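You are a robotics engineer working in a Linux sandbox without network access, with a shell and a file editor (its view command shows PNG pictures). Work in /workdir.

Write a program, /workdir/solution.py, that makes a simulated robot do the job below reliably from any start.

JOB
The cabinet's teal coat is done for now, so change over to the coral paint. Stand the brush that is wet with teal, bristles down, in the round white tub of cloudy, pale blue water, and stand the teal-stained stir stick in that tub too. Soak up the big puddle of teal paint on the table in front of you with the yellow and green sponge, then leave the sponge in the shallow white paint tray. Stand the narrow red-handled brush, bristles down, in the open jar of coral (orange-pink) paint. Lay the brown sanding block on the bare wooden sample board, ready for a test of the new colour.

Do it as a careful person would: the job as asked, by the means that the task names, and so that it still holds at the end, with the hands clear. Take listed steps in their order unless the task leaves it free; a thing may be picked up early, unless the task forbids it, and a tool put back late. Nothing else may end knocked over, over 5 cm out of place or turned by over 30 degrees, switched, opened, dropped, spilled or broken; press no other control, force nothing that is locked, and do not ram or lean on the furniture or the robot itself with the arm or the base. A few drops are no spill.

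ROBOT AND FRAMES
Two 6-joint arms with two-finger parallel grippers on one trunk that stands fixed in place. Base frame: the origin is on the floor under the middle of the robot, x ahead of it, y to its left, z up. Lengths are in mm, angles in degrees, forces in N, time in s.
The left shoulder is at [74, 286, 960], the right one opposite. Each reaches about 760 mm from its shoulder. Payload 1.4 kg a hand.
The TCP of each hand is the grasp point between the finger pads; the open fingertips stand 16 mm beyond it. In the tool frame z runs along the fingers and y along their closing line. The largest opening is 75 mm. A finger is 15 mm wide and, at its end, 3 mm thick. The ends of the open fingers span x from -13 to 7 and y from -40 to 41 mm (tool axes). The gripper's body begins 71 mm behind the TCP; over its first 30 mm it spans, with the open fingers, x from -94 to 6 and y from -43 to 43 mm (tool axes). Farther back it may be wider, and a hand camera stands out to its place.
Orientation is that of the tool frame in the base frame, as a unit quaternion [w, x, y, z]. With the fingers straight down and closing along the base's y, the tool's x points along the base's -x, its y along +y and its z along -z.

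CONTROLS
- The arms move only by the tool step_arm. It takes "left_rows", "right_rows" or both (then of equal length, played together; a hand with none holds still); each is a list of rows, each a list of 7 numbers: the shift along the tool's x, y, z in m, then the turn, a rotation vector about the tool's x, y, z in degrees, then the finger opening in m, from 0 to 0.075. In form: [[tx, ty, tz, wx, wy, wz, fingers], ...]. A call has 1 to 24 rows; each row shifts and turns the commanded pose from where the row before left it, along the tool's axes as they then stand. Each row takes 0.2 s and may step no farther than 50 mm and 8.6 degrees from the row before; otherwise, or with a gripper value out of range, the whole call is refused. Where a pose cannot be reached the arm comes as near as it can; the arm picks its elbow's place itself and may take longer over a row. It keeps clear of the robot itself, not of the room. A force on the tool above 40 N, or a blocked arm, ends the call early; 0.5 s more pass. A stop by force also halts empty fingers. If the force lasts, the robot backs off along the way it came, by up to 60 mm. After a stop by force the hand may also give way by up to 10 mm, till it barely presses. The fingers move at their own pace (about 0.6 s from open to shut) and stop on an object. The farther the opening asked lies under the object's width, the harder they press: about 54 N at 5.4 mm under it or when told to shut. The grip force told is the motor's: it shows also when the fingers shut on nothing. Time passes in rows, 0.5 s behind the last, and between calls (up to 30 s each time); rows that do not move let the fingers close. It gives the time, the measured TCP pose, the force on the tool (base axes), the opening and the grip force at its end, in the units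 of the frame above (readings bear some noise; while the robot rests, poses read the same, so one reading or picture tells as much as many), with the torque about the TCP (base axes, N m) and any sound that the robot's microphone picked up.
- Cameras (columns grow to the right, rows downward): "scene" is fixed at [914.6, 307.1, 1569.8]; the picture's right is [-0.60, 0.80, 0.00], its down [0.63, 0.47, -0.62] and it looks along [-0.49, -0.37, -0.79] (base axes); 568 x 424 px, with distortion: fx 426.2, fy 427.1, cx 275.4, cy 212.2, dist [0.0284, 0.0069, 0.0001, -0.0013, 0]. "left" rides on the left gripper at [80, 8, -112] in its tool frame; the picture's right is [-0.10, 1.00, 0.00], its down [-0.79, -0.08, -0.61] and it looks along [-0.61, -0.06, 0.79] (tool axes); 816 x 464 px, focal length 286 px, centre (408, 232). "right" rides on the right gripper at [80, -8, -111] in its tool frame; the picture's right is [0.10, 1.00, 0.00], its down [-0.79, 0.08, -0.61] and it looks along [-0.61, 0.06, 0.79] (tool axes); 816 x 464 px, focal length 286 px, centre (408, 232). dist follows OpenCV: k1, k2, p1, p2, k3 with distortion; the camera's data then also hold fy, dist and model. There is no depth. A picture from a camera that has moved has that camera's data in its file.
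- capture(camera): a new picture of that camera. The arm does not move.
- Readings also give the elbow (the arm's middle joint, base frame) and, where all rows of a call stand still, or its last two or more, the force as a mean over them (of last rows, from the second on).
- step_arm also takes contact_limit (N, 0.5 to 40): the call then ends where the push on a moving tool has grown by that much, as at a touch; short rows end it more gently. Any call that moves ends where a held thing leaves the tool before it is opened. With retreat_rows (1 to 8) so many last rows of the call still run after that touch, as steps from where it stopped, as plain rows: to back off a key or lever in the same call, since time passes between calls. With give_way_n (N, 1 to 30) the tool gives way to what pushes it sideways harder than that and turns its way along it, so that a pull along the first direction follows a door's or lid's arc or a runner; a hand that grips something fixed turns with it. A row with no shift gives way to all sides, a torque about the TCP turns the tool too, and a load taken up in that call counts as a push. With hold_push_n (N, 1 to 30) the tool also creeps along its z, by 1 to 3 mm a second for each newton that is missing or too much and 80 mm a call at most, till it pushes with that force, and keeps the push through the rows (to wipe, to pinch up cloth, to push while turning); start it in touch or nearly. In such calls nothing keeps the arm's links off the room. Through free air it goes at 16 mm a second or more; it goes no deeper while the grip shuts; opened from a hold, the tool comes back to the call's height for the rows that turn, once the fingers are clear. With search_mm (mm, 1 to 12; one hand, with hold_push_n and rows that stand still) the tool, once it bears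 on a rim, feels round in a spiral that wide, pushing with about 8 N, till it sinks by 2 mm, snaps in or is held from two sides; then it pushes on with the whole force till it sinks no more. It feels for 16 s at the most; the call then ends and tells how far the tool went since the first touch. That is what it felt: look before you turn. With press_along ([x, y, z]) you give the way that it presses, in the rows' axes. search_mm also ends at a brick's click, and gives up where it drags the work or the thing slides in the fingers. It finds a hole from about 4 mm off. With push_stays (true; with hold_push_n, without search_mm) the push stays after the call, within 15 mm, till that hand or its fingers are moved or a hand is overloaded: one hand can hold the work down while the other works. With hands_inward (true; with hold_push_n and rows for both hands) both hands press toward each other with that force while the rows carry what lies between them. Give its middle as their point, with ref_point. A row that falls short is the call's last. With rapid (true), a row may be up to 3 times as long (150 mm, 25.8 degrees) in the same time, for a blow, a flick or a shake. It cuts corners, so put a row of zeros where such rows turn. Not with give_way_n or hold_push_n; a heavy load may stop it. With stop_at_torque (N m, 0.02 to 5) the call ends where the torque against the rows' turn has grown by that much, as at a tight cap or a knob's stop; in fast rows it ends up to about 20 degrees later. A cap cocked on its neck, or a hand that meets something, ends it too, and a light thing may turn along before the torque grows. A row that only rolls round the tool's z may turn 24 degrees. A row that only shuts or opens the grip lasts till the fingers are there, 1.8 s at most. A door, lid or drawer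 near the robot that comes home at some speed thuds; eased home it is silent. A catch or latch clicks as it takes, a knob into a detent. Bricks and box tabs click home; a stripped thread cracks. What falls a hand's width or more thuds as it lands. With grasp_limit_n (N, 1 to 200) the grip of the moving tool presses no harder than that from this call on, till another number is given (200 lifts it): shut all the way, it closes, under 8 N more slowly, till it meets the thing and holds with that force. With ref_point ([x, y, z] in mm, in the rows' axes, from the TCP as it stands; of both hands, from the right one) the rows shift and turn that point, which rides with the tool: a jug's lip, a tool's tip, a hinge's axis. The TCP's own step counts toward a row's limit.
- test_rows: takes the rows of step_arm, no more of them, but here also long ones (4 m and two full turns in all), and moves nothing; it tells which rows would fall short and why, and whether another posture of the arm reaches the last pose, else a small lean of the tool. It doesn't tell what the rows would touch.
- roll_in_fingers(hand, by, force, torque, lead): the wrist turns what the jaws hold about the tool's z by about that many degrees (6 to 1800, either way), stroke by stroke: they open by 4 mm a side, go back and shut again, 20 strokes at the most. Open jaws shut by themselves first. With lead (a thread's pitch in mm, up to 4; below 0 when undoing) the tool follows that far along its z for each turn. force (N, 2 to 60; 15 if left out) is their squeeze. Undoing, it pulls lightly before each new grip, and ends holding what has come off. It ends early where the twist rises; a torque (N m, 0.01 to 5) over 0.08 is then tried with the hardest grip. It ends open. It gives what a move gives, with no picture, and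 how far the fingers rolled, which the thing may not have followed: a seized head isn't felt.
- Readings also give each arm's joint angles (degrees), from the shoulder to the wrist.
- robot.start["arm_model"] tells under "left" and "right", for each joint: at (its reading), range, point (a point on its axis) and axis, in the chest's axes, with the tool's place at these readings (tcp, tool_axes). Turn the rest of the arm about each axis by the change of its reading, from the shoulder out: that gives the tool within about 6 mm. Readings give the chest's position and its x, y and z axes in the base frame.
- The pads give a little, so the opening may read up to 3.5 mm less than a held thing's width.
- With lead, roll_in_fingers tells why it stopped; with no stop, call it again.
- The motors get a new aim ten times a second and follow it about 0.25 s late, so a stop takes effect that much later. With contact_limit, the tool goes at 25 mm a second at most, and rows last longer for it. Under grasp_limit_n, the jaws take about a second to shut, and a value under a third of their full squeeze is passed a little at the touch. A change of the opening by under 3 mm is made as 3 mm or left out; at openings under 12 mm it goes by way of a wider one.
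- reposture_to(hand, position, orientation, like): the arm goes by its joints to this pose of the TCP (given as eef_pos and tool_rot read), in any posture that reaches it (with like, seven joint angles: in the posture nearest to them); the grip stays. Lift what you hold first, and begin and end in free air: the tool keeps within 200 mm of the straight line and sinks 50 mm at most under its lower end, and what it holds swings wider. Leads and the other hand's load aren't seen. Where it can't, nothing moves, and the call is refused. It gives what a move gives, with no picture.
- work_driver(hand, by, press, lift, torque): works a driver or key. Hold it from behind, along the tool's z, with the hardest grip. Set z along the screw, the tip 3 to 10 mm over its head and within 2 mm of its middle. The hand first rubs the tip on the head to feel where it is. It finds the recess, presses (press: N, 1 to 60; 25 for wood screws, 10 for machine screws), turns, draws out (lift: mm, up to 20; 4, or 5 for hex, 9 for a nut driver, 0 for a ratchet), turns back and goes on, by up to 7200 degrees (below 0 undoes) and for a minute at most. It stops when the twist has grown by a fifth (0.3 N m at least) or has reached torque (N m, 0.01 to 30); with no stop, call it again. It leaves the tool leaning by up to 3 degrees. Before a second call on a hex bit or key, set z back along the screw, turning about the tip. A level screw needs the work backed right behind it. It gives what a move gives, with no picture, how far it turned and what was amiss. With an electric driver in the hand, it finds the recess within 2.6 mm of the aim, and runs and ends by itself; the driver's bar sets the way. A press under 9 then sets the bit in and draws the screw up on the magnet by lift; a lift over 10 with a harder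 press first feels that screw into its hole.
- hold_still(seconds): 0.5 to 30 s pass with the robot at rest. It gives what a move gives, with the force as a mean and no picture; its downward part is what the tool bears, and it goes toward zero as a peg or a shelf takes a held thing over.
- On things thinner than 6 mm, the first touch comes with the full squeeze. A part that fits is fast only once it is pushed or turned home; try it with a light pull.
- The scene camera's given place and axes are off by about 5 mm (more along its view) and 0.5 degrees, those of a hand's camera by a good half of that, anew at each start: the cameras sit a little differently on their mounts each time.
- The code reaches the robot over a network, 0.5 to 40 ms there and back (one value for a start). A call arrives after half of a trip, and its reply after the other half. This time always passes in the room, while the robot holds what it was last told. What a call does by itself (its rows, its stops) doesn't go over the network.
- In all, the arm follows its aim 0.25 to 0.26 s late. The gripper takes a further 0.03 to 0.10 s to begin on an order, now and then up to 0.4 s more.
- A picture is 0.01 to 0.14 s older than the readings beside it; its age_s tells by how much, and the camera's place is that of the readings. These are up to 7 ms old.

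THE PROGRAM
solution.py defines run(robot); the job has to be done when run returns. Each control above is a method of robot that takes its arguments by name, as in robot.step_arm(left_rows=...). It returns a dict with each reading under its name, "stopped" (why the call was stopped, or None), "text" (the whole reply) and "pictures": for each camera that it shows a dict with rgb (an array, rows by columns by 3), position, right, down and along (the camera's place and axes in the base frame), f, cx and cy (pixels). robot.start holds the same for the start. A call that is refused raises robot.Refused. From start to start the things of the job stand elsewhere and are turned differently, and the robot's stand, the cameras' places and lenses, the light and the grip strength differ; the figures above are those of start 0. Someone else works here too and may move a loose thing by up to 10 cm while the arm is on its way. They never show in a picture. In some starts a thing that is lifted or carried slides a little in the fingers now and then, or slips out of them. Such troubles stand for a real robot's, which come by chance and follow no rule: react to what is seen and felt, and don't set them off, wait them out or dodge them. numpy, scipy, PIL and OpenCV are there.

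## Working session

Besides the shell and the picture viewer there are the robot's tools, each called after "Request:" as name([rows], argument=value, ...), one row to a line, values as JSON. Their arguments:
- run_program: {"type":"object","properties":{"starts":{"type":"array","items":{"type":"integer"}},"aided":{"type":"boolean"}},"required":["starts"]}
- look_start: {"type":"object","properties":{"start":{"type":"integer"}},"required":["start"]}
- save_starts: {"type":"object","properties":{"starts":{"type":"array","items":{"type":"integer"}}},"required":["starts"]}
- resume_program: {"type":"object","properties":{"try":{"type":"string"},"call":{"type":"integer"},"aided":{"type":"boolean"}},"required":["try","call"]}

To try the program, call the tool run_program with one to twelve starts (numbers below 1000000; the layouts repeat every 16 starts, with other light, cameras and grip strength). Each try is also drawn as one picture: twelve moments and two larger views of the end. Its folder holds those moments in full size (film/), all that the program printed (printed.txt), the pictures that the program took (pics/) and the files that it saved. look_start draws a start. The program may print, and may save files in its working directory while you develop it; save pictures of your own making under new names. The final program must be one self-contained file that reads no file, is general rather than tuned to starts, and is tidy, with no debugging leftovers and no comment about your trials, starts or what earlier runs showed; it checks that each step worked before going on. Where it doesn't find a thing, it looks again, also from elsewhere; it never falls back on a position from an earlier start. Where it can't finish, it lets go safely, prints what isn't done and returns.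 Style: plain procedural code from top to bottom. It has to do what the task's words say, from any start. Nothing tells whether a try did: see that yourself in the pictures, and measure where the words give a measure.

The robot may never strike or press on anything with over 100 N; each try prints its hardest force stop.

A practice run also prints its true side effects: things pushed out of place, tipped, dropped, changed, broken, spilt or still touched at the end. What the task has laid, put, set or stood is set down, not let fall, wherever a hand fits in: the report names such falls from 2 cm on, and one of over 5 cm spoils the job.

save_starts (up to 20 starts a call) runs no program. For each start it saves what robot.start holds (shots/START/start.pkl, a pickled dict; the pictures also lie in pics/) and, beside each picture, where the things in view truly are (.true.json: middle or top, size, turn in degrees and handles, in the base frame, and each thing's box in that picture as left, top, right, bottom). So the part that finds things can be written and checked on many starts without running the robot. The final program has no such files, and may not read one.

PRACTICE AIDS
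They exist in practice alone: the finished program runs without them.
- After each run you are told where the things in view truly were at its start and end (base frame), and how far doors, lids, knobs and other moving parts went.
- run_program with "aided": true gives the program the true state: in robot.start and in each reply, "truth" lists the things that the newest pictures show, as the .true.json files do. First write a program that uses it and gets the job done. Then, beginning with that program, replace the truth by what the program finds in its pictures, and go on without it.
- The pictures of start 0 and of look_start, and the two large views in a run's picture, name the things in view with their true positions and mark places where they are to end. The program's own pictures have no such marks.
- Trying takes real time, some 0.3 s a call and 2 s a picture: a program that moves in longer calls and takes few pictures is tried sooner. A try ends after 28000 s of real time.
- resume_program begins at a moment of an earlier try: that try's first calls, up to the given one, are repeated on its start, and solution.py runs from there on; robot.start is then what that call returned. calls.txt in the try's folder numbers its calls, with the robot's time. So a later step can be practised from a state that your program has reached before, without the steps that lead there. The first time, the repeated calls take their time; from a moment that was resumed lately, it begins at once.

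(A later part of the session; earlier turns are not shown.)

View /workdir/dev/sheet_scene_0.png

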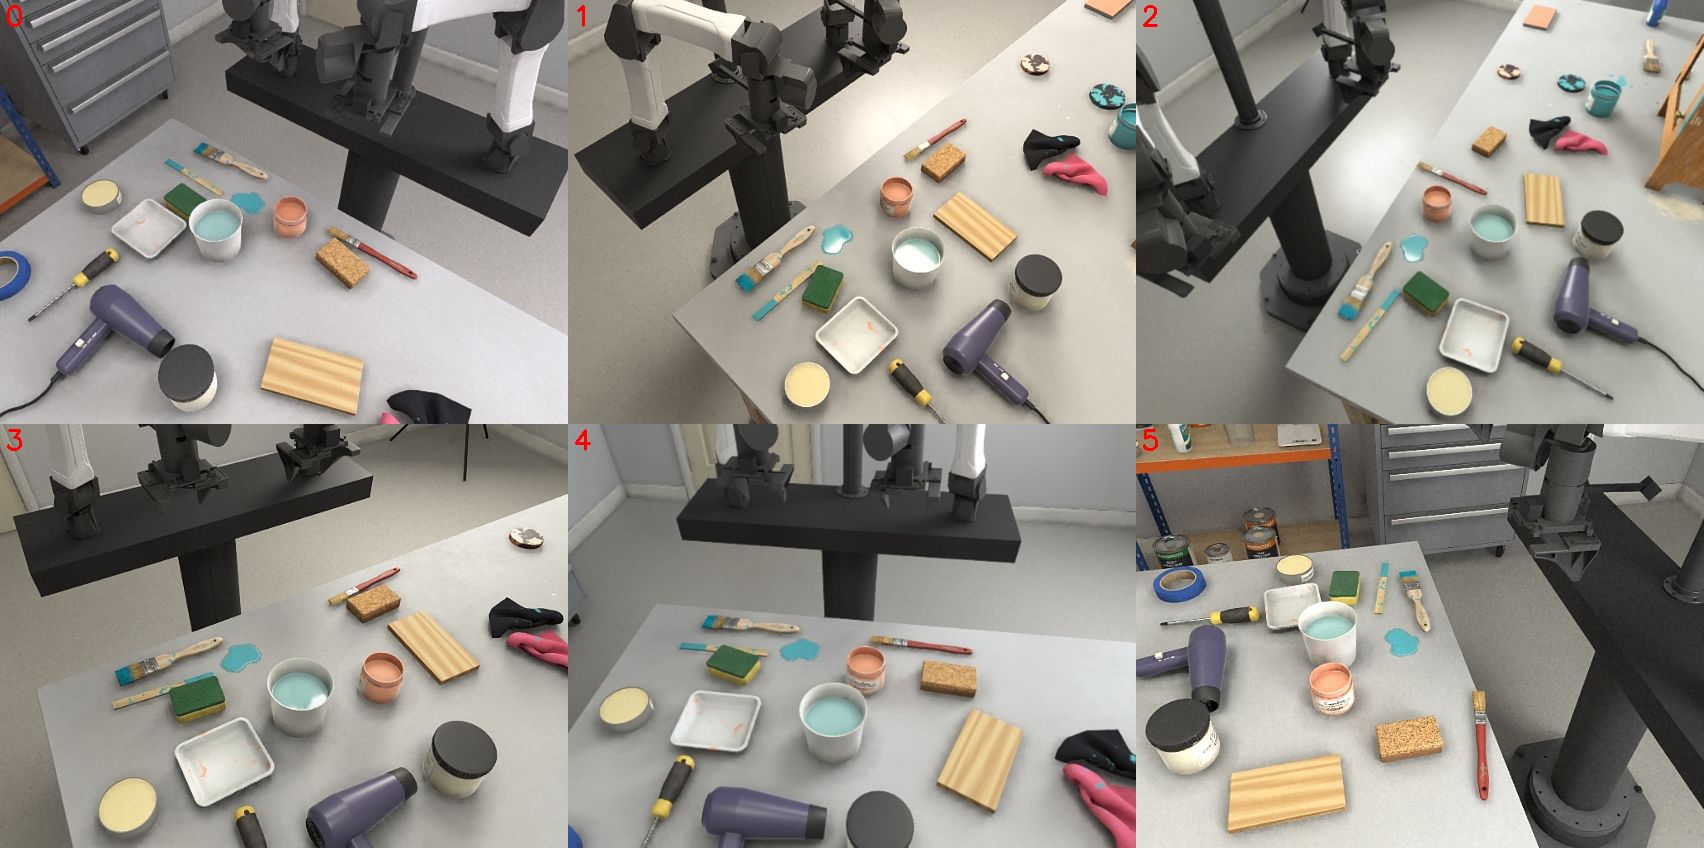

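View /workdir/dev/sheet_scene_6.png

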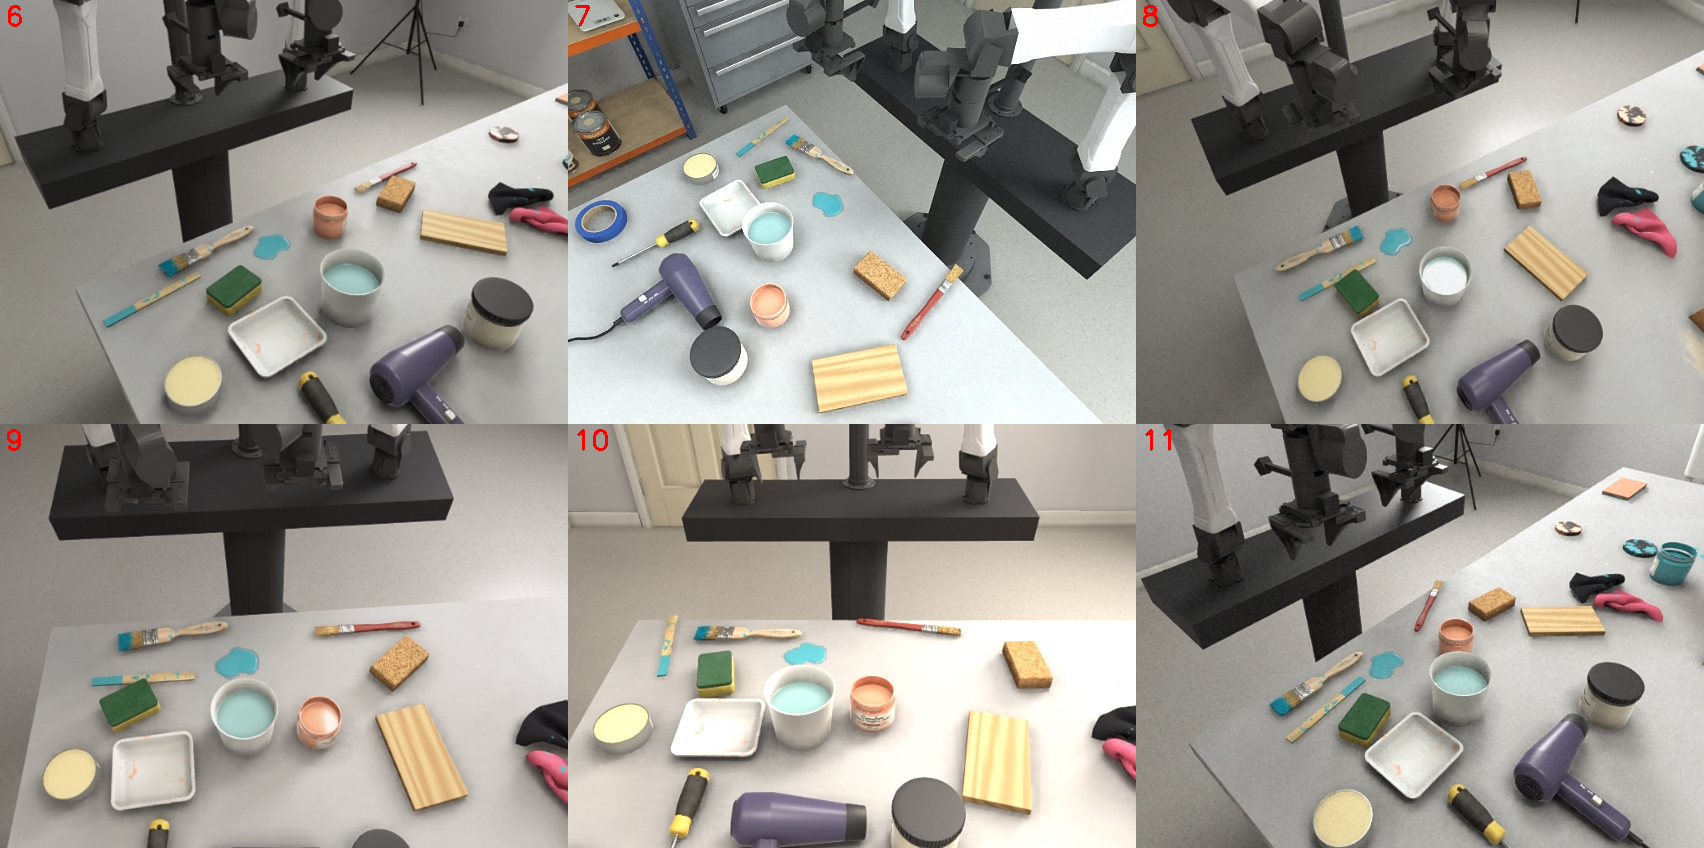

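View /workdir/dev/sheet_scene_12.png

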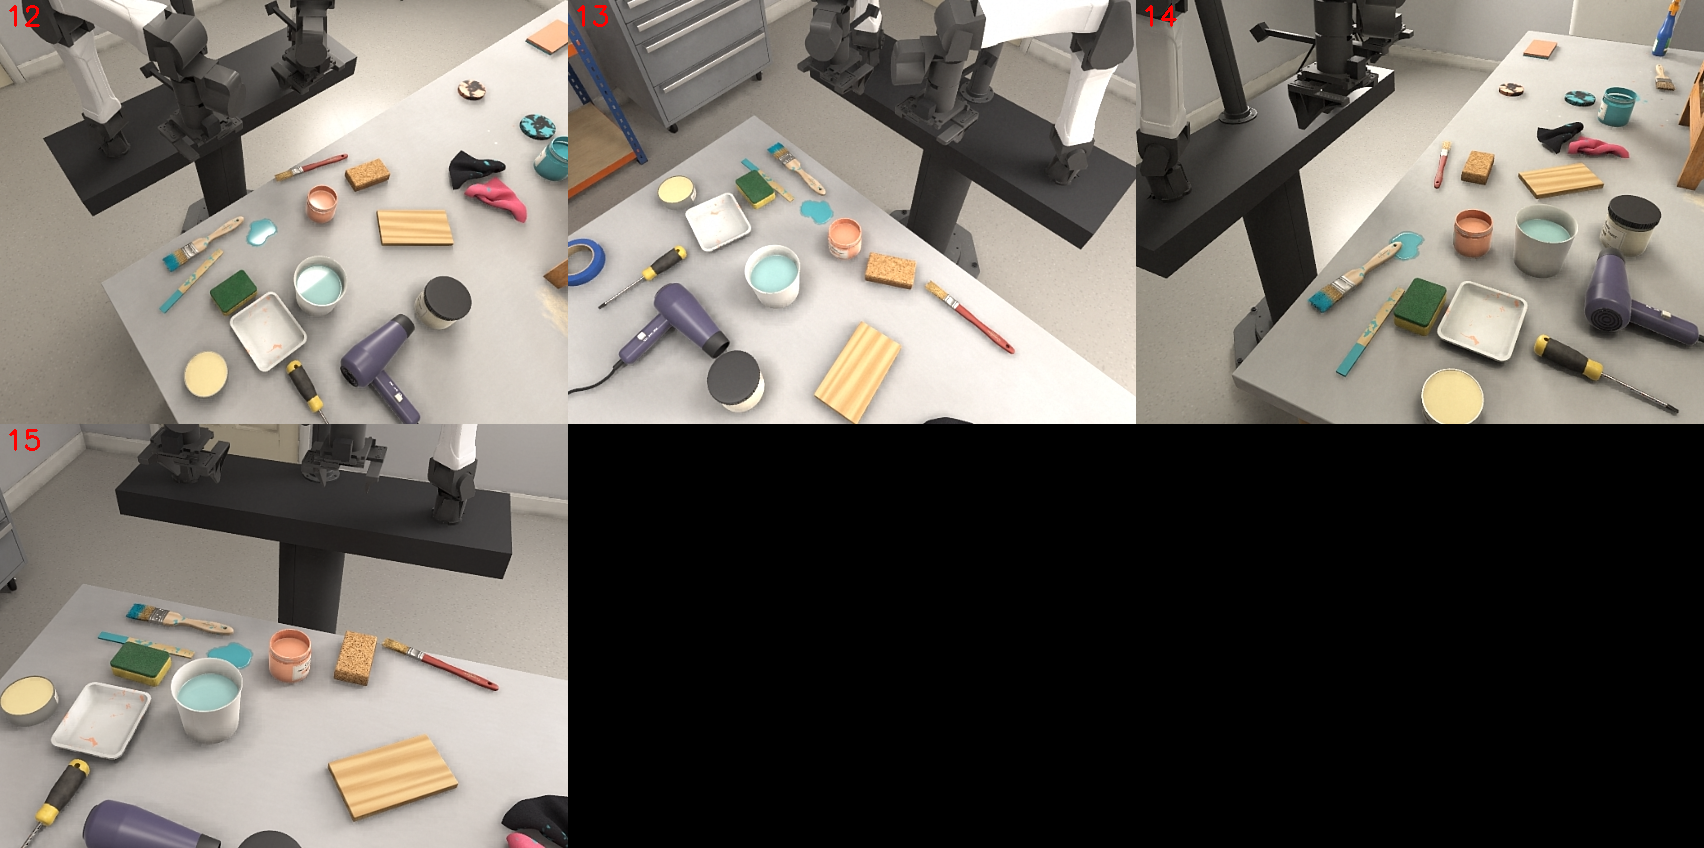

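View /workdir/dev/sheet_right_0.png

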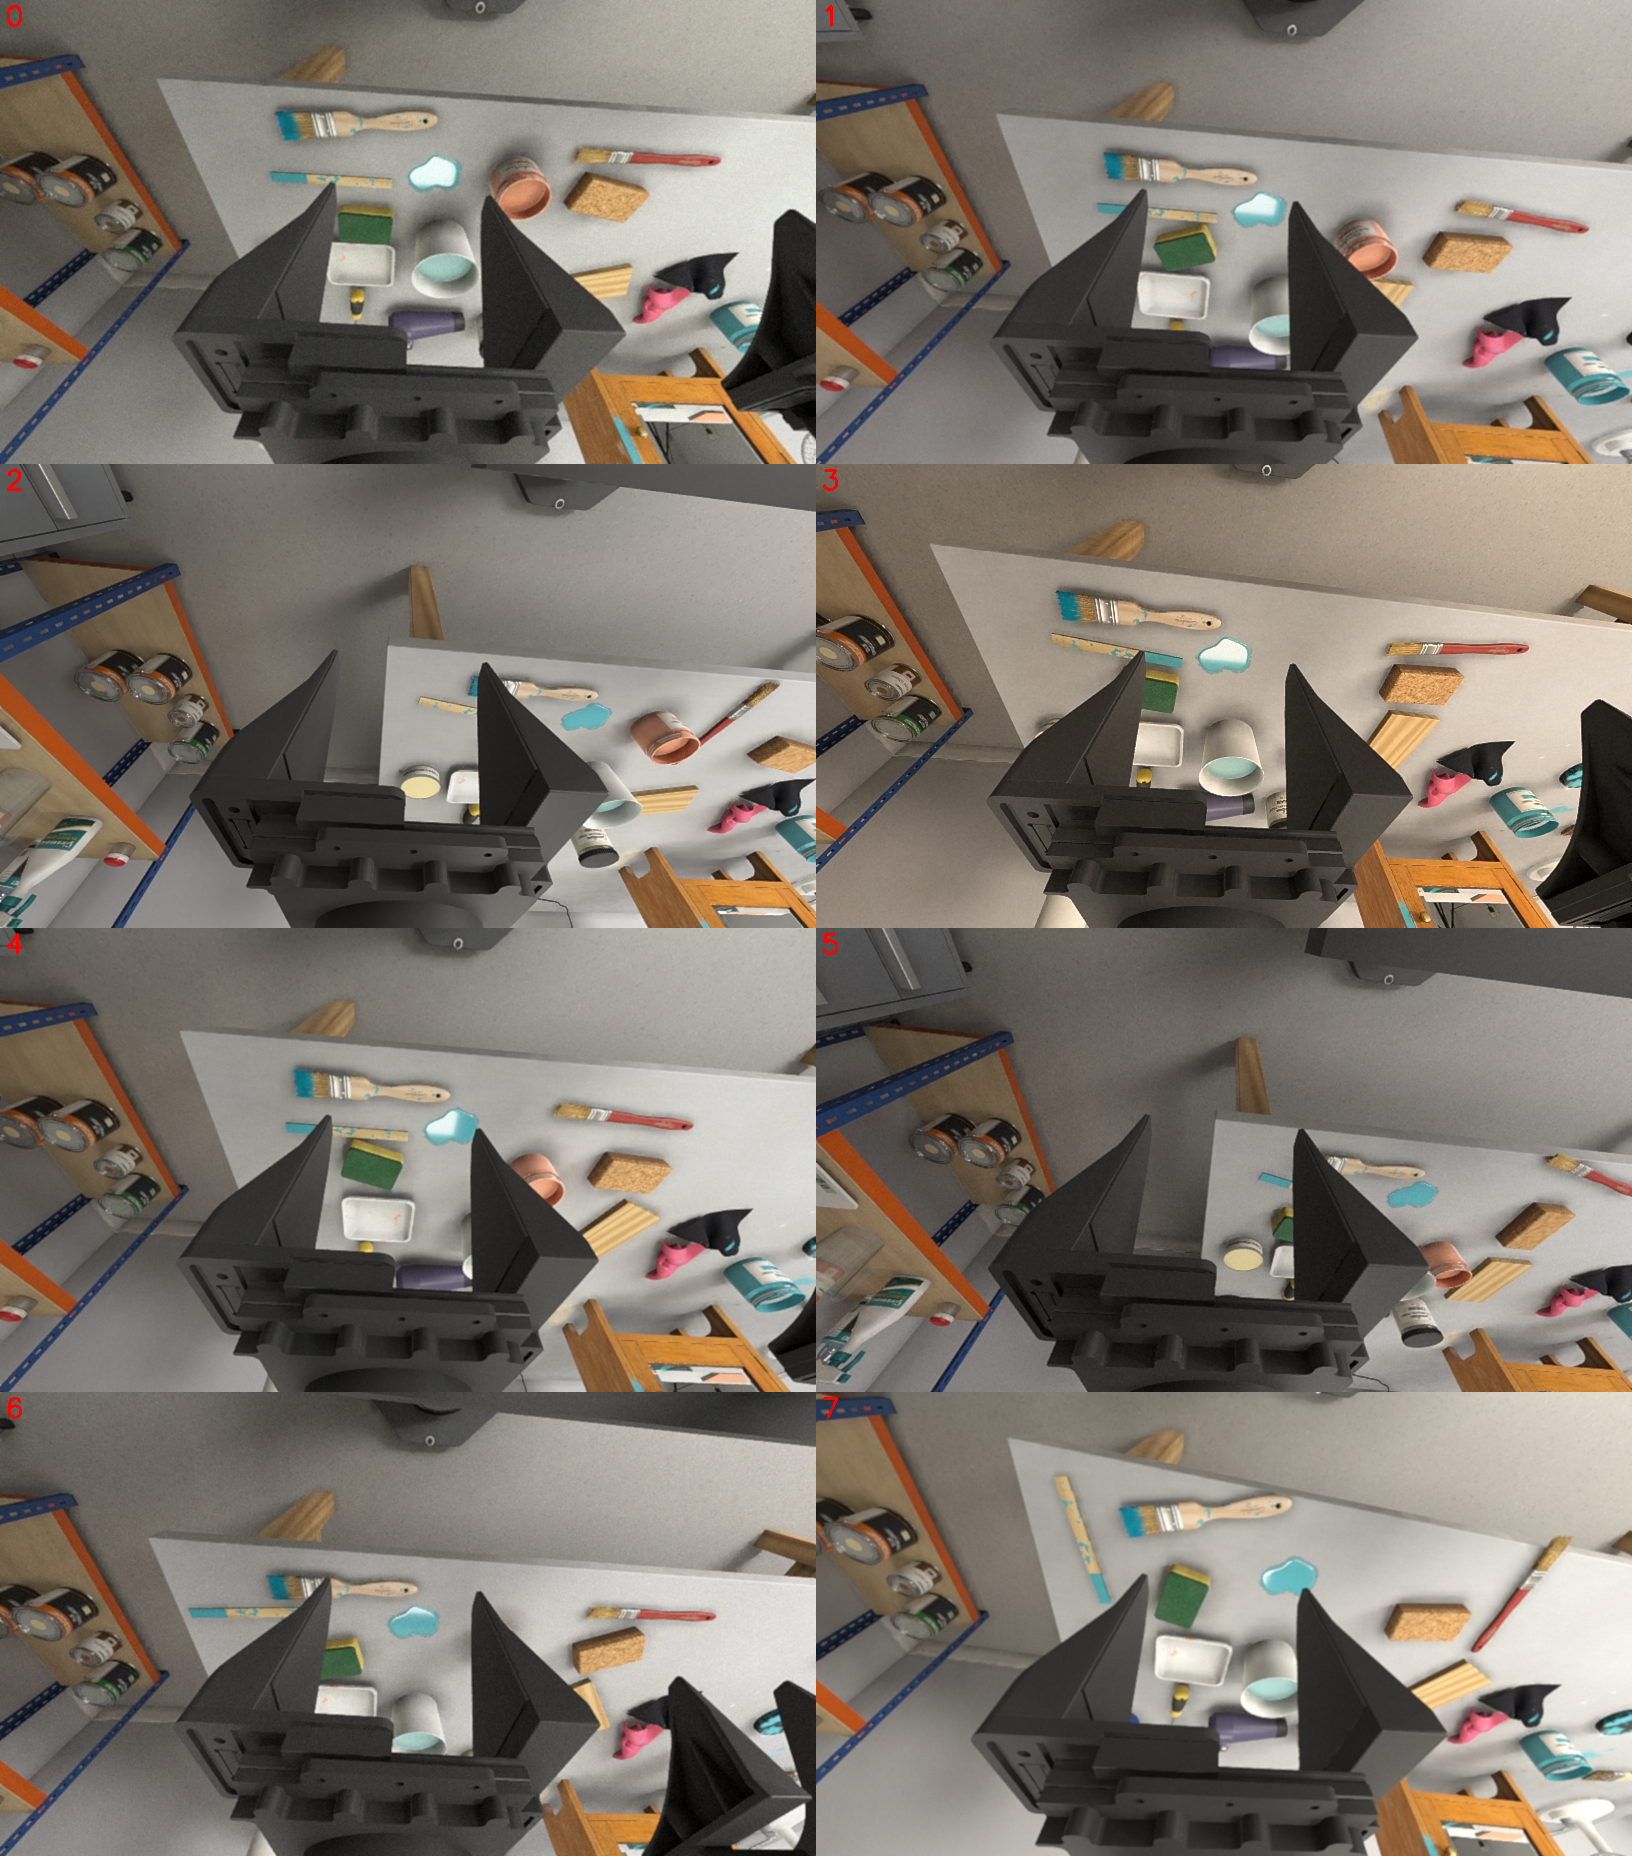

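```bash
cd /workdir; cat > solution.py <<'E'
import numpy as np, time, os
def run(robot):
    print(os.getcwd(), [m for m in dir(robot) if not m.startswith('_')])
    def show(tag, r):
        print('==',tag, r['stopped'], list(r.get('pictures',{}).keys())); print(r['text'])
    t=time.time()
    r=robot.step_arm(right_rows=[[0,0,0,0,0,0,0.075]]*2); show('still',r); print(list(r.keys()))
    r=robot.step_arm(right_rows=[[0,0,0,0,0,0,0.075]]*2); print(r['time'],r['right_eef_pos'])
    r=robot.step_arm(right_rows=[[-0.03,0,0.03,0,0,0,0.075]]*3); show('fwd',r)
    for i in range(4):
        r=robot.step_arm(right_rows=[[0,0,0,0,0,0,0.075]]*2); print(r['time'],r['right_eef_pos'],r['right_tool_rot'],r['right_ft_force'])
    for i in range(6):
        r=robot.step_arm(right_rows=[[0,0,0.002,0,0,0,0.075]]); print('dz',r['time'],r['right_eef_pos'],r['right_tool_rot'],r['right_ft_force'])
    for i in range(6):
        r=robot.step_arm(right_rows=[[0,0,-0.002,0,0,0,0.075]]); print('-dz',r['time'],r['right_eef_pos'],r['right_tool_rot'],r['right_ft_force'])
    for i in range(6):
        r=robot.step_arm(right_rows=[[0,0.002,0,0,0,0,0.075]]); print('dy',r['time'],r['right_eef_pos'],r['right_tool_rot'],r['right_ft_force'])
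    print('wall',time.time()-t)
    r=robot.capture(camera='right'); show('cap',r); print(r.get('truth'))
    print({k:v for k,v in r['pictures']['right'].items() if k!='rgb'})
    r=robot.test_rows(right_rows=[[-0.4,0,0,0,0,0,0.075]]); print(r)
    r=robot.hold_still(seconds=0.5); show('hold',r)
    r=robot.step_arm(right_rows=[[0,0,0,0,0,0,0.0]]); show('shut',r)
    r=robot.capture(camera='right')
    r=robot.capture(camera='scene')
    print('wall',time.time()-t)
E
```

```text
(no output)
```

Request:
run_program(starts=[0], aided=true)

```text
start 0: the program ran to its end; ended at 22 s after 31 calls; force stops 0; side effects: none; picture: runs/002_start0/film.png
truly, at the start (base frame, mm): wet paint brush middle [330.0, -281.0, 727.0], turned -84.0 degrees; brush water tub middle [549.0, -131.0, 770.0], turned 1.0 degrees; used stir stick middle [430.0, -330.0, 722.0], turned -90.0 degrees; wax sponge middle [512.0, -274.0, 736.0]; white paint tray middle [620.0, -290.0, 730.0], turned -90.0 degrees; sanding block middle [427.0, 129.0, 735.0], turned 79.0 degrees; bare sample board middle [669.0, 210.0, 727.0], turned -68.0 degrees; narrow paint brush middle [357.0, 166.0, 725.0], turned -89.0 degrees; coral paint jar middle [406.0, -32.0, 754.0], turned -94.0 degrees
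truly, at the end (base frame, mm): wet paint brush middle [330.0, -281.0, 727.0], turned -84.0 degrees; brush water tub middle [549.0, -131.0, 770.0], turned 1.0 degrees; used stir stick middle [430.0, -330.0, 722.0], turned -90.0 degrees; wax sponge middle [512.0, -274.0, 736.0]; white paint tray middle [620.0, -290.0, 730.0], turned -90.0 degrees; sanding block middle [427.0, 129.0, 735.0], turned 79.0 degrees; bare sample board middle [669.0, 210.0, 727.0], turned -68.0 degrees; narrow paint brush middle [357.0, 166.0, 725.0], turned -89.0 degrees; coral paint jar middle [406.0, -32.0, 754.0], turned -94.0 degrees; open wax tin middle [625.0, -455.0, 735.0], turned -90.0 degrees
ntre': [620.0, -290.0, 730.0], 'size': [135.0, 120.0, 20.0], 'yaw': -90.0, 'tilt': 0, 'foot_top_z': [720.0, 740.0]}, {'name': 'sanding block', 'centre': [427.0, 129.0, 735.0], 'size': [110.0, 62.0, 30.0], 'yaw': 79.0, 'tilt': 0, 'foot_top_z': [720.0, 750.0]}, {'name': 'bare sample board', 'centre': [669.0, 210.0, 727.0], 'size': [180.0, 100.0, 14.0], 'yaw': -68.0, 'tilt': 0, 'foot_top_z': [720.0, 734.0]}, {'name': 'narrow paint brush', 'centre': [357.0, 166.0, 725.0], 'size': [228.0, 22.0, 10.0], 'yaw': -89.0, 'tilt': 0, 'foot_top_z': [719.0, 731.0]}, {'name': 'coral paint jar', 'centre': [406.0, -32.0, 754.0], 'size': [78.0, 78.0, 68.0], 'yaw': -94.0, 'tilt': 0, 'foot_top_z': [720.0, 788.0]}, {'name': 'open wax tin', 'centre': [625.0, -455.0, 735.0], 'size': [88.0, 88.0, 30.0], 'yaw': -90.0, 'tilt': 0, 'foot_top_z': [720.0, 750.0]}], 'pictures': {}}
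== hold None []
time: 21.0
left_eef_pos: [267.8, 50.6, 1012.9]
left_tool_rot: [0.002, 0.003, 1.0, -0.004]
left_ft_force: [-1.0, -0.3, -0.9]
left_mean force: [0.04, -0.05, 0.23]
left_moment: [-0.01, 0.0, 0.0]
left_opening: 75.0
left_finger_force: 0.2
left_joint angles: [44.7, 18.6, 0.0, 75.3, 85.6, 89.8, 44.3]
left_elbow: [133.7, 226.8, 1209.9]
right_eef_pos: [346.7, -202.6, 944.4]
right_tool_rot: [0.003, 0.001, 1.0, 0.003]
right_ft_force: [-2.6, -1.3, -0.7]
right_mean force: [-2.66, -1.56, -1.03]
right_moment: [-0.03, 0.0, 0.06]
right_opening: 75.0
right_finger_force: 0.0
right_joint angles: [16.3, 15.9, 0.0, 94.4, 69.3, 89.7, 16.4]
right_elbow: [148.9, -274.0, 1214.2]
chest position: [0.2, 0.1, 960.0]
chest axes: [[1.0, 0.0, 0.0], [0.0, 1.0, 0.0], [0.0, 0.0, 1.0]]
== shut None []
time: 22.3
left_eef_pos: [267.8, 50.6, 1012.9]
left_tool_rot: [0.002, 0.003, 1.0, -0.004]
left_ft_force: [0.0, -0.1, 0.5]
left_mean force: [-0.15, 0.15, -0.05]
left_moment: [0.0, 0.02, 0.0]
left_opening: 75.0
left_finger_force: 0.0
left_joint angles: [44.7, 18.6, 0.0, 75.3, 85.6, 89.8, 44.3]
left_elbow: [133.7, 226.8, 1209.9]
right_eef_pos: [346.3, -201.7, 944.0]
right_tool_rot: [0.002, 0.001, 1.0, 0.003]
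right_ft_force: [-0.9, -0.3, -0.1]
right_mean force: [-0.54, -0.91, 0.18]
right_moment: [0.01, 0.04, 0.05]
right_opening: 0.0
right_finger_force: 40.5
right_joint angles: [16.5, 16.0, 0.0, 94.5, 69.2, 89.8, 16.6]
right_elbow: [148.9, -274.0, 1214.2]
right joints allow a turn about the tool's z of: [100.0, -140.0]
chest position: [0.2, 0.1, 960.0]
chest axes: [[1.0, 0.0, 0.0], [0.0, 1.0, 0.0], [0.0, 0.0, 1.0]]
wall 48.02815556526184
```

```bash
cd /workdir; ls -R runs | head -40; cut -c1-600 runs/002_start0/printed.txt | grep -v '^left_\|^chest'; cat runs/002_start0/calls.txt | head -10
```

```text
runs:
002_start0

runs/002_start0:
calls.txt
film
film.png
pics
printed.txt
solution.py

runs/002_start0/film:
00_0s.png
01_5s.png
02_5s.png
03_11s.png
04_11s.png
05_16s.png
06_16s.png
07_22s.png
08_22s.png
09_22s.png
10_22s.png
11_22s.png

runs/002_start0/pics:
000_left.json
000_left.png
000_right.json
000_right.png
000_scene.json
000_scene.png
029_right.json
029_right.png
034_right.json
034_right.png
035_scene.json
035_scene.png
/workdir/runs/002_start0 ['Refused', 'start']
== still None []
time: 1.4
right_eef_pos: [257.0, -213.0, 1033.9]
right_tool_rot: [0.0, 0.002, 1.0, 0.003]
right_ft_force: [1.0, -0.3, 0.4]
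right_mean force: [-0.01, 0.11, -0.02]
right_moment: [0.03, 0.01, -0.01]
right_opening: 75.0
right_finger_force: 0.0
right_joint angles: [19.6, -2.5, 0.0, 94.7, 87.7, 89.7, 19.8]
right_elbow: [68.0, -297.1, 1224.1]
right joints allow a turn about the tool's z of: [50.0, -100.0]
['stopped', 'text', 'time', 'left_eef_pos', 'left_tool_rot', 'left_ft_force', 'left_mean force', 'left_moment', 'left_opening', 'left_finger_force', 'left_joint angles', 'left_elbow', 'right_eef_pos', 'right_tool_rot', 'right_ft_force', 'right_mean force', 'right_moment', 'right_opening', 'right_finger_force', 'right_joint angles', 'right_elbow', "right joints allow a turn about the tool's z of", 'chest position', 'chest axes', 'truth', 'pictures']
2.4 [257.0, -213.0, 1033.9]
== fwd None []
time: 3.5
right_eef_pos: [343.3, -211.5, 941.2]
right_tool_rot: [-0.003, 0.003, 1.0, 0.001]
right_ft_force: [-6.8, -0.6, -1.5]
right_moment: [-0.03, 0.06, -0.05]
right_opening: 75.0
right_finger_force: 0.0
right_joint angles: [15.0, 15.5, 0.0, 95.8, 69.1, 89.8, 15.2]
right_elbow: [148.0, -276.9, 1214.0]
right joints allow a turn about the tool's z of: [100.0, -140.0]
4.4 [343.8, -211.5, 941.4] [-0.003, 0.002, 1.0, 0.001] [-3.9, -0.6, -1.6]
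5.3 [343.8, -211.6, 941.4] [-0.003, 0.003, 1.0, 0.001] [-3.3, -0.3, -0.7]
6.2 [344.1, -211.7, 941.5] [-0.003, 0.003, 1.0, 0.001] [-3.6, -1.1, -0.9]
7.1 [344.2, -211.7, 941.5] [-0.003, 0.003, 1.0, 0.001] [-4.4, 0.0, -1.5]
dz 7.8 [345.2, -211.3, 941.0] [-0.001, 0.003, 1.0, 0.002] [-1.7, -0.5, 0.1]
dz 8.6 [346.4, -211.2, 940.7] [0.002, 0.002, 1.0, 0.003] [-4.6, 0.3, -0.1]
dz 9.3 [347.4, -211.0, 940.5] [0.004, 0.002, 1.0, 0.003] [-0.2, 0.9, 1.4]
dz 10.0 [347.7, -210.8, 939.0] [0.005, 0.002, 1.0, 0.003] [-0.3, 0.4, 1.9]
dz 10.7 [347.4, -211.1, 937.0] [0.003, 0.002, 1.0, 0.003] [-1.5, -0.6, 1.1]
dz 11.4 [347.4, -212.4, 934.4] [0.003, 0.002, 1.0, 0.003] [3.0, 1.5, 1.2]
-dz 12.1 [347.3, -212.5, 934.5] [0.003, 0.002, 1.0, 0.003] [-0.7, 1.0, 0.5]
-dz 12.8 [346.8, -213.1, 935.3] [0.001, 0.002, 1.0, 0.003] [-5.4, -0.2, -2.3]
-dz 13.6 [346.3, -213.1, 936.2] [0.0, 0.002, 1.0, 0.002] [-2.8, 0.5, -1.4]
-dz 14.3 [346.8, -213.1, 938.9] [0.001, 0.002, 1.0, 0.002] [-3.5, 0.0, -1.7]
-dz 15.0 [345.6, -213.1, 939.3] [-0.002, 0.002, 1.0, 0.002] [-2.2, -0.3, -0.5]
-dz 15.7 [345.2, -212.8, 940.9] [-0.003, 0.001, 1.0, 0.002] [0.4, 0.4, -2.2]
dy 16.4 [346.7, -212.0, 942.5] [0.0, 0.0, 1.0, 0.002] [0.7, 0.1, -1.0]
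dy 17.1 [346.1, -211.0, 942.9] [-0.001, 0.002, 1.0, 0.002] [-1.6, -1.0, -1.7]
dy 17.8 [346.4, -208.5, 943.5] [0.001, 0.001, 1.0, 0.003] [-3.6, -2.4, -1.2]
dy 18.5 [346.3, -205.9, 944.2] [0.002, 0.001, 1.0, 0.003] [-3.9, -2.1, -2.1]
dy 19.2 [347.1, -204.1, 944.4] [0.003, 0.001, 1.0, 0.003] [-3.6, -2.2, -2.1]
dy 20.0 [346.6, -202.6, 944.4] [0.003, 0.001, 1.0, 0.003] [-3.0, -2.1, -1.6]
wall 40.16795539855957
== cap None ['right']
taken
[{'name': 'wet paint brush', 'centre': [330.0, -281.0, 727.0], 'size': [228.0, 43.0, 14.0], 'yaw': -84.0, 'tilt': 0, 'foot_top_z': [719.0, 734.0]}, {'name': 'brush water tub', 'centre': [549.0, -131.0, 770.0], 'size': [116.0, 113.0, 100.0], 'yaw': 1.0, 'tilt': 0, 'foot_top_z': [720.0, 820.0]}, {'name': 'used stir stick', 'centre': [430.0, -330.0, 722.0], 'size': [200.0, 18.0, 4.0], 'yaw': -90.0, 'tilt': 0, 'foot_top_z': [720.0, 724.0]}, {'name': 'wax sponge', 'centre': [512.0, -274.0, 736.0], 'corners': [[544.0, -231.0, 723.0], [484.0, -228.0, 723.0], [480.0, -317.0, 737.0], [540.0, -320.0, 72
{'position': array([ 264.7, -211.5, 1055.9]), 'right': array([-0.0951,  0.9955,  0.0052]), 'down': array([0.7844, 0.0717, 0.6161]), 'along': array([ 0.613 ,  0.0626, -0.7876]), 'f': 286.5, 'cx': 408.0, 'cy': 232.0, 'age_s': 0.084}
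{'stopped': None, 'text': 'right hand would fall short: row 1 (row 1: joint 4 at its end (1 is at the shoulder); short by 272.0 mm and 0.0 degrees; no clear posture reaches the last pose from here)', 'right hand would fall short': 'row 1 (row 1: joint 4 at its end (1 is at the shoulder); short by 272.0 mm and 0.0 degrees; no clear posture reaches the last pose from here)', 'truth': [{'name': 'wet paint brush', 'centre': [330.0, -281.0, 727.0], 'size': [228.0, 43.0, 14.0], 'yaw': -84.0, 'tilt': 0, 'foot_top_z': [719.0, 734.0]}, {'name': 'brush water tub', 'centre': [549.0, -131.0, 770.0], 'size
== hold None []
time: 21.0
right_eef_pos: [346.7, -202.6, 944.4]
right_tool_rot: [0.003, 0.001, 1.0, 0.003]
right_ft_force: [-2.6, -1.3, -0.7]
right_mean force: [-2.66, -1.56, -1.03]
right_moment: [-0.03, 0.0, 0.06]
right_opening: 75.0
right_finger_force: 0.0
right_joint angles: [16.3, 15.9, 0.0, 94.4, 69.3, 89.7, 16.4]
right_elbow: [148.9, -274.0, 1214.2]
== shut None []
time: 22.3
right_eef_pos: [346.3, -201.7, 944.0]
right_tool_rot: [0.002, 0.001, 1.0, 0.003]
right_ft_force: [-0.9, -0.3, -0.1]
right_mean force: [-0.54, -0.91, 0.18]
right_moment: [0.01, 0.04, 0.05]
right_opening: 0.0
right_finger_force: 40.5
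right_joint angles: [16.5, 16.0, 0.0, 94.5, 69.2, 89.8, 16.6]
right_elbow: [148.9, -274.0, 1214.2]
right joints allow a turn about the tool's z of: [100.0, -140.0]
wall 48.02815556526184
1 1.4 s step_arm
2 2.4 s step_arm
3 3.5 s step_arm
4 4.4 s step_arm
5 5.3 s step_arm
6 6.2 s step_arm
7 7.1 s step_arm
8 7.8 s step_arm
9 8.6 s step_arm
10 9.3 s step_arm
```

View /workdir/runs/002_start0/film.png

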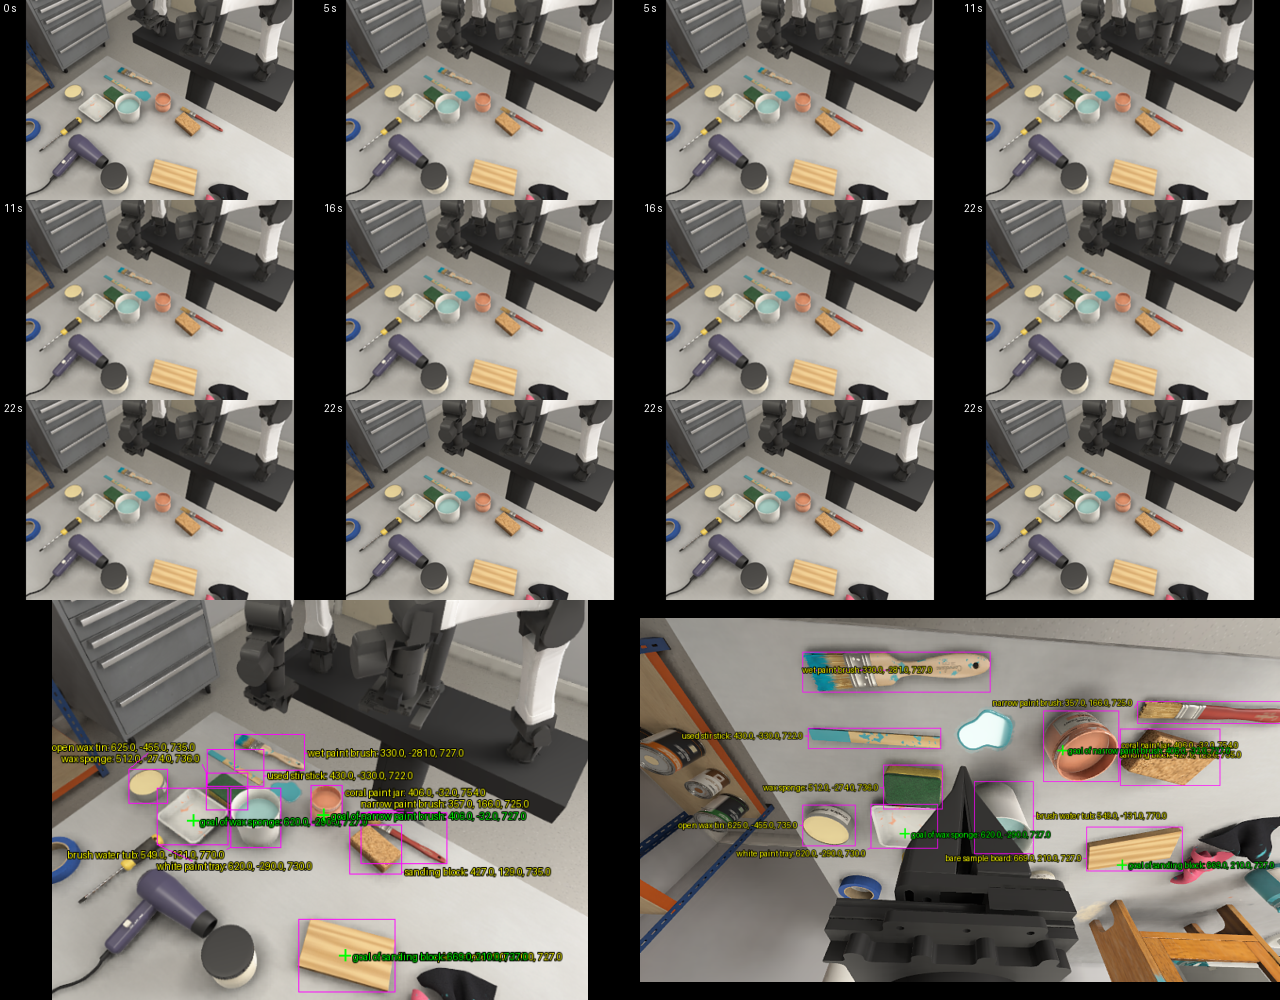

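```bash
cd /workdir; python3 -c "
import cv2,numpy as np
a=cv2.imread('runs/002_start0/pics/029_right.png');b=cv2.imread('runs/002_start0/pics/034_right.png')
cv2.imwrite('dev/v.png',cv2.resize(np.vstack([a,b]),None,fx=1.5,fy=1.5,interpolation=cv2.INTER_CUBIC))"; cat runs/002_start0/pics/034_right.json
```

```text
{"position": [264.4, -210.6, 1055.4], "right": [-0.0956, 0.9954, 0.005], "down": [0.7848, 0.0723, 0.6155], "along": [0.6123, 0.0628, -0.7881], "f": 286.5, "cx": 408.0, "cy": 232.0, "age_s": 0.076}
```

View /workdir/dev/v.png

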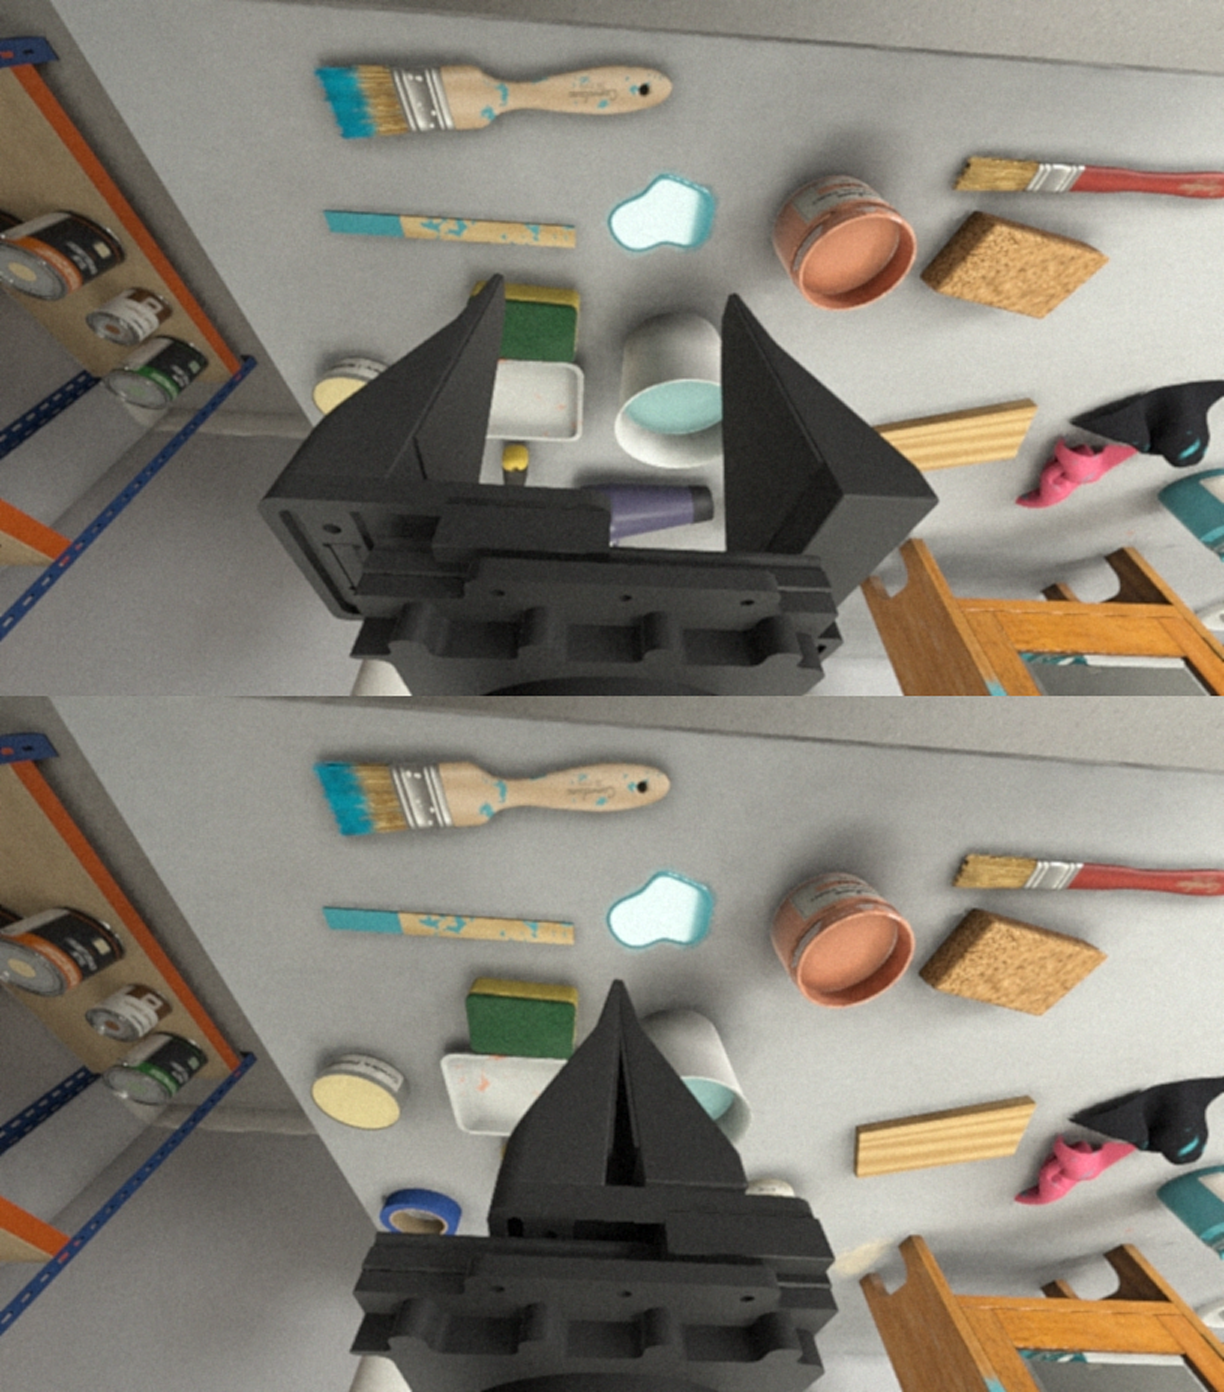

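```bash
cd /workdir; cat > dev/k0.py <<'E'
import pickle,numpy as np
from scipy.spatial.transform import Rotation as Ro
np.set_printoptions(precision=2,suppress=True,linewidth=160)
def fk(m,q):
    R=np.eye(3);t=np.zeros(3);pts=[];axs=[]
    for a,p,d in zip(np.array(m['axis']),np.array(m['point']),np.radians(np.array(q)-m['at'])):
        pts.append(R@p+t);axs.append(R@a)
        Q=Ro.from_rotvec(a*d).as_matrix()
        t=R@(p-Q@p)+t;R=R@Q
    return R@np.array(m['tcp'])+t,R@np.array(m['tool_axes']).T,np.array(pts),np.array(axs)
for s in (0,2):
  st=pickle.load(open(f'shots/{s}/start.pkl','rb'))
  for h in ('left','right'):
    p,R,pts,axs=fk(st['arm_model'][h],[0,0,0,90,0,90,0])
    print(h,p);print(R);print(np.hstack([pts,axs]))
    pic=st['pictures'][h];q=st[h+'_tool_rot'];Rt=Ro.from_quat(q,scalar_first=True).as_matrix()
    print('cam',Rt.T@(pic['position']-st[h+'_eef_pos']),(Rt.T@np.array([pic['right'],pic['down'],pic['along']]).T).T.round(3).tolist())
E
python3 dev/k0.py
```

```text
left [565.28 300.01 279.92]
[[-0. -0.  1.]
 [ 0.  1.  0.]
 [-1.  0. -0.]]
[[ 60.   300.   -40.9    0.     0.    -1.  ]
 [ 80.01 299.96   0.    -0.     1.     0.  ]
 [ 80.01 299.96   0.     0.     0.     0.  ]
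 [ 80.   299.91 264.02  -0.     1.    -0.  ]
 [325.03 300.   324.01  -0.     1.     0.  ]
 [399.02 300.06 363.48  -0.    -0.     1.  ]
 [434.33 300.03 323.97  -1.    -0.     0.  ]]
cam [  80.6     7.62 -111.89] [[-0.098, 0.995, -0.0], [-0.788, -0.078, -0.611], [-0.608, -0.059, 0.792]]
right [ 565.26 -300.05  280.  ]
[[-0. -0.  1.]
 [ 0.  1.  0.]
 [-1.  0. -0.]]
[[  60.   -300.    -40.9     0.      0.      1.  ]
 [  79.96 -300.01    0.      0.      1.      0.  ]
 [  79.96 -300.01    0.      0.      0.      0.  ]
 [  80.03 -299.99  264.04    0.      1.     -0.  ]
 [ 324.97 -299.94  324.02    0.      1.     -0.  ]
 [ 398.96 -299.98  363.56   -0.      0.     -1.  ]
 [ 434.27 -300.    324.04    1.      0.     -0.  ]]
cam [  81.27   -8.46 -111.65] [[0.098, 0.995, 0.001], [-0.787, 0.078, -0.612], [-0.609, 0.059, 0.791]]
left [565.32 299.99 279.87]
[[-0. -0.  1.]
 [ 0.  1.  0.]
 [-1.  0. -0.]]
[[ 60.   300.   -40.9    0.     0.    -1.  ]
 [ 80.02 299.96   0.    -0.     1.     0.  ]
 [ 80.02 299.96   0.     0.     0.     0.  ]
 [ 79.98 299.98 264.03  -0.     1.     0.  ]
 [325.02 300.04 323.93  -0.     1.     0.  ]
 [398.99 300.04 363.4    0.     0.     1.  ]
 [434.32 300.   323.89  -1.    -0.     0.  ]]
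cam [  80.06    8.4  -111.99] [[-0.095, 0.995, -0.0], [-0.787, -0.076, -0.612], [-0.609, -0.058, 0.791]]
right [ 565.29 -300.08  279.99]
[[-0.  0.  1.]
 [-0.  1. -0.]
 [-1. -0.  0.]]
[[  60.   -300.    -40.9     0.      0.      1.  ]
 [  79.98 -299.95    0.      0.      1.      0.  ]
 [  79.98 -299.95    0.      0.      0.      0.  ]
 [  79.98 -299.94  263.97    0.      1.      0.  ]
 [ 325.02 -300.01  324.      0.      1.      0.  ]
 [ 399.03 -299.99  363.44   -0.      0.     -1.  ]
 [ 434.33 -299.98  323.95    1.     -0.      0.  ]]
cam [  80.31   -6.83 -111.86] [[0.098, 0.995, 0.0], [-0.787, 0.078, -0.613], [-0.61, 0.06, 0.79]]
```

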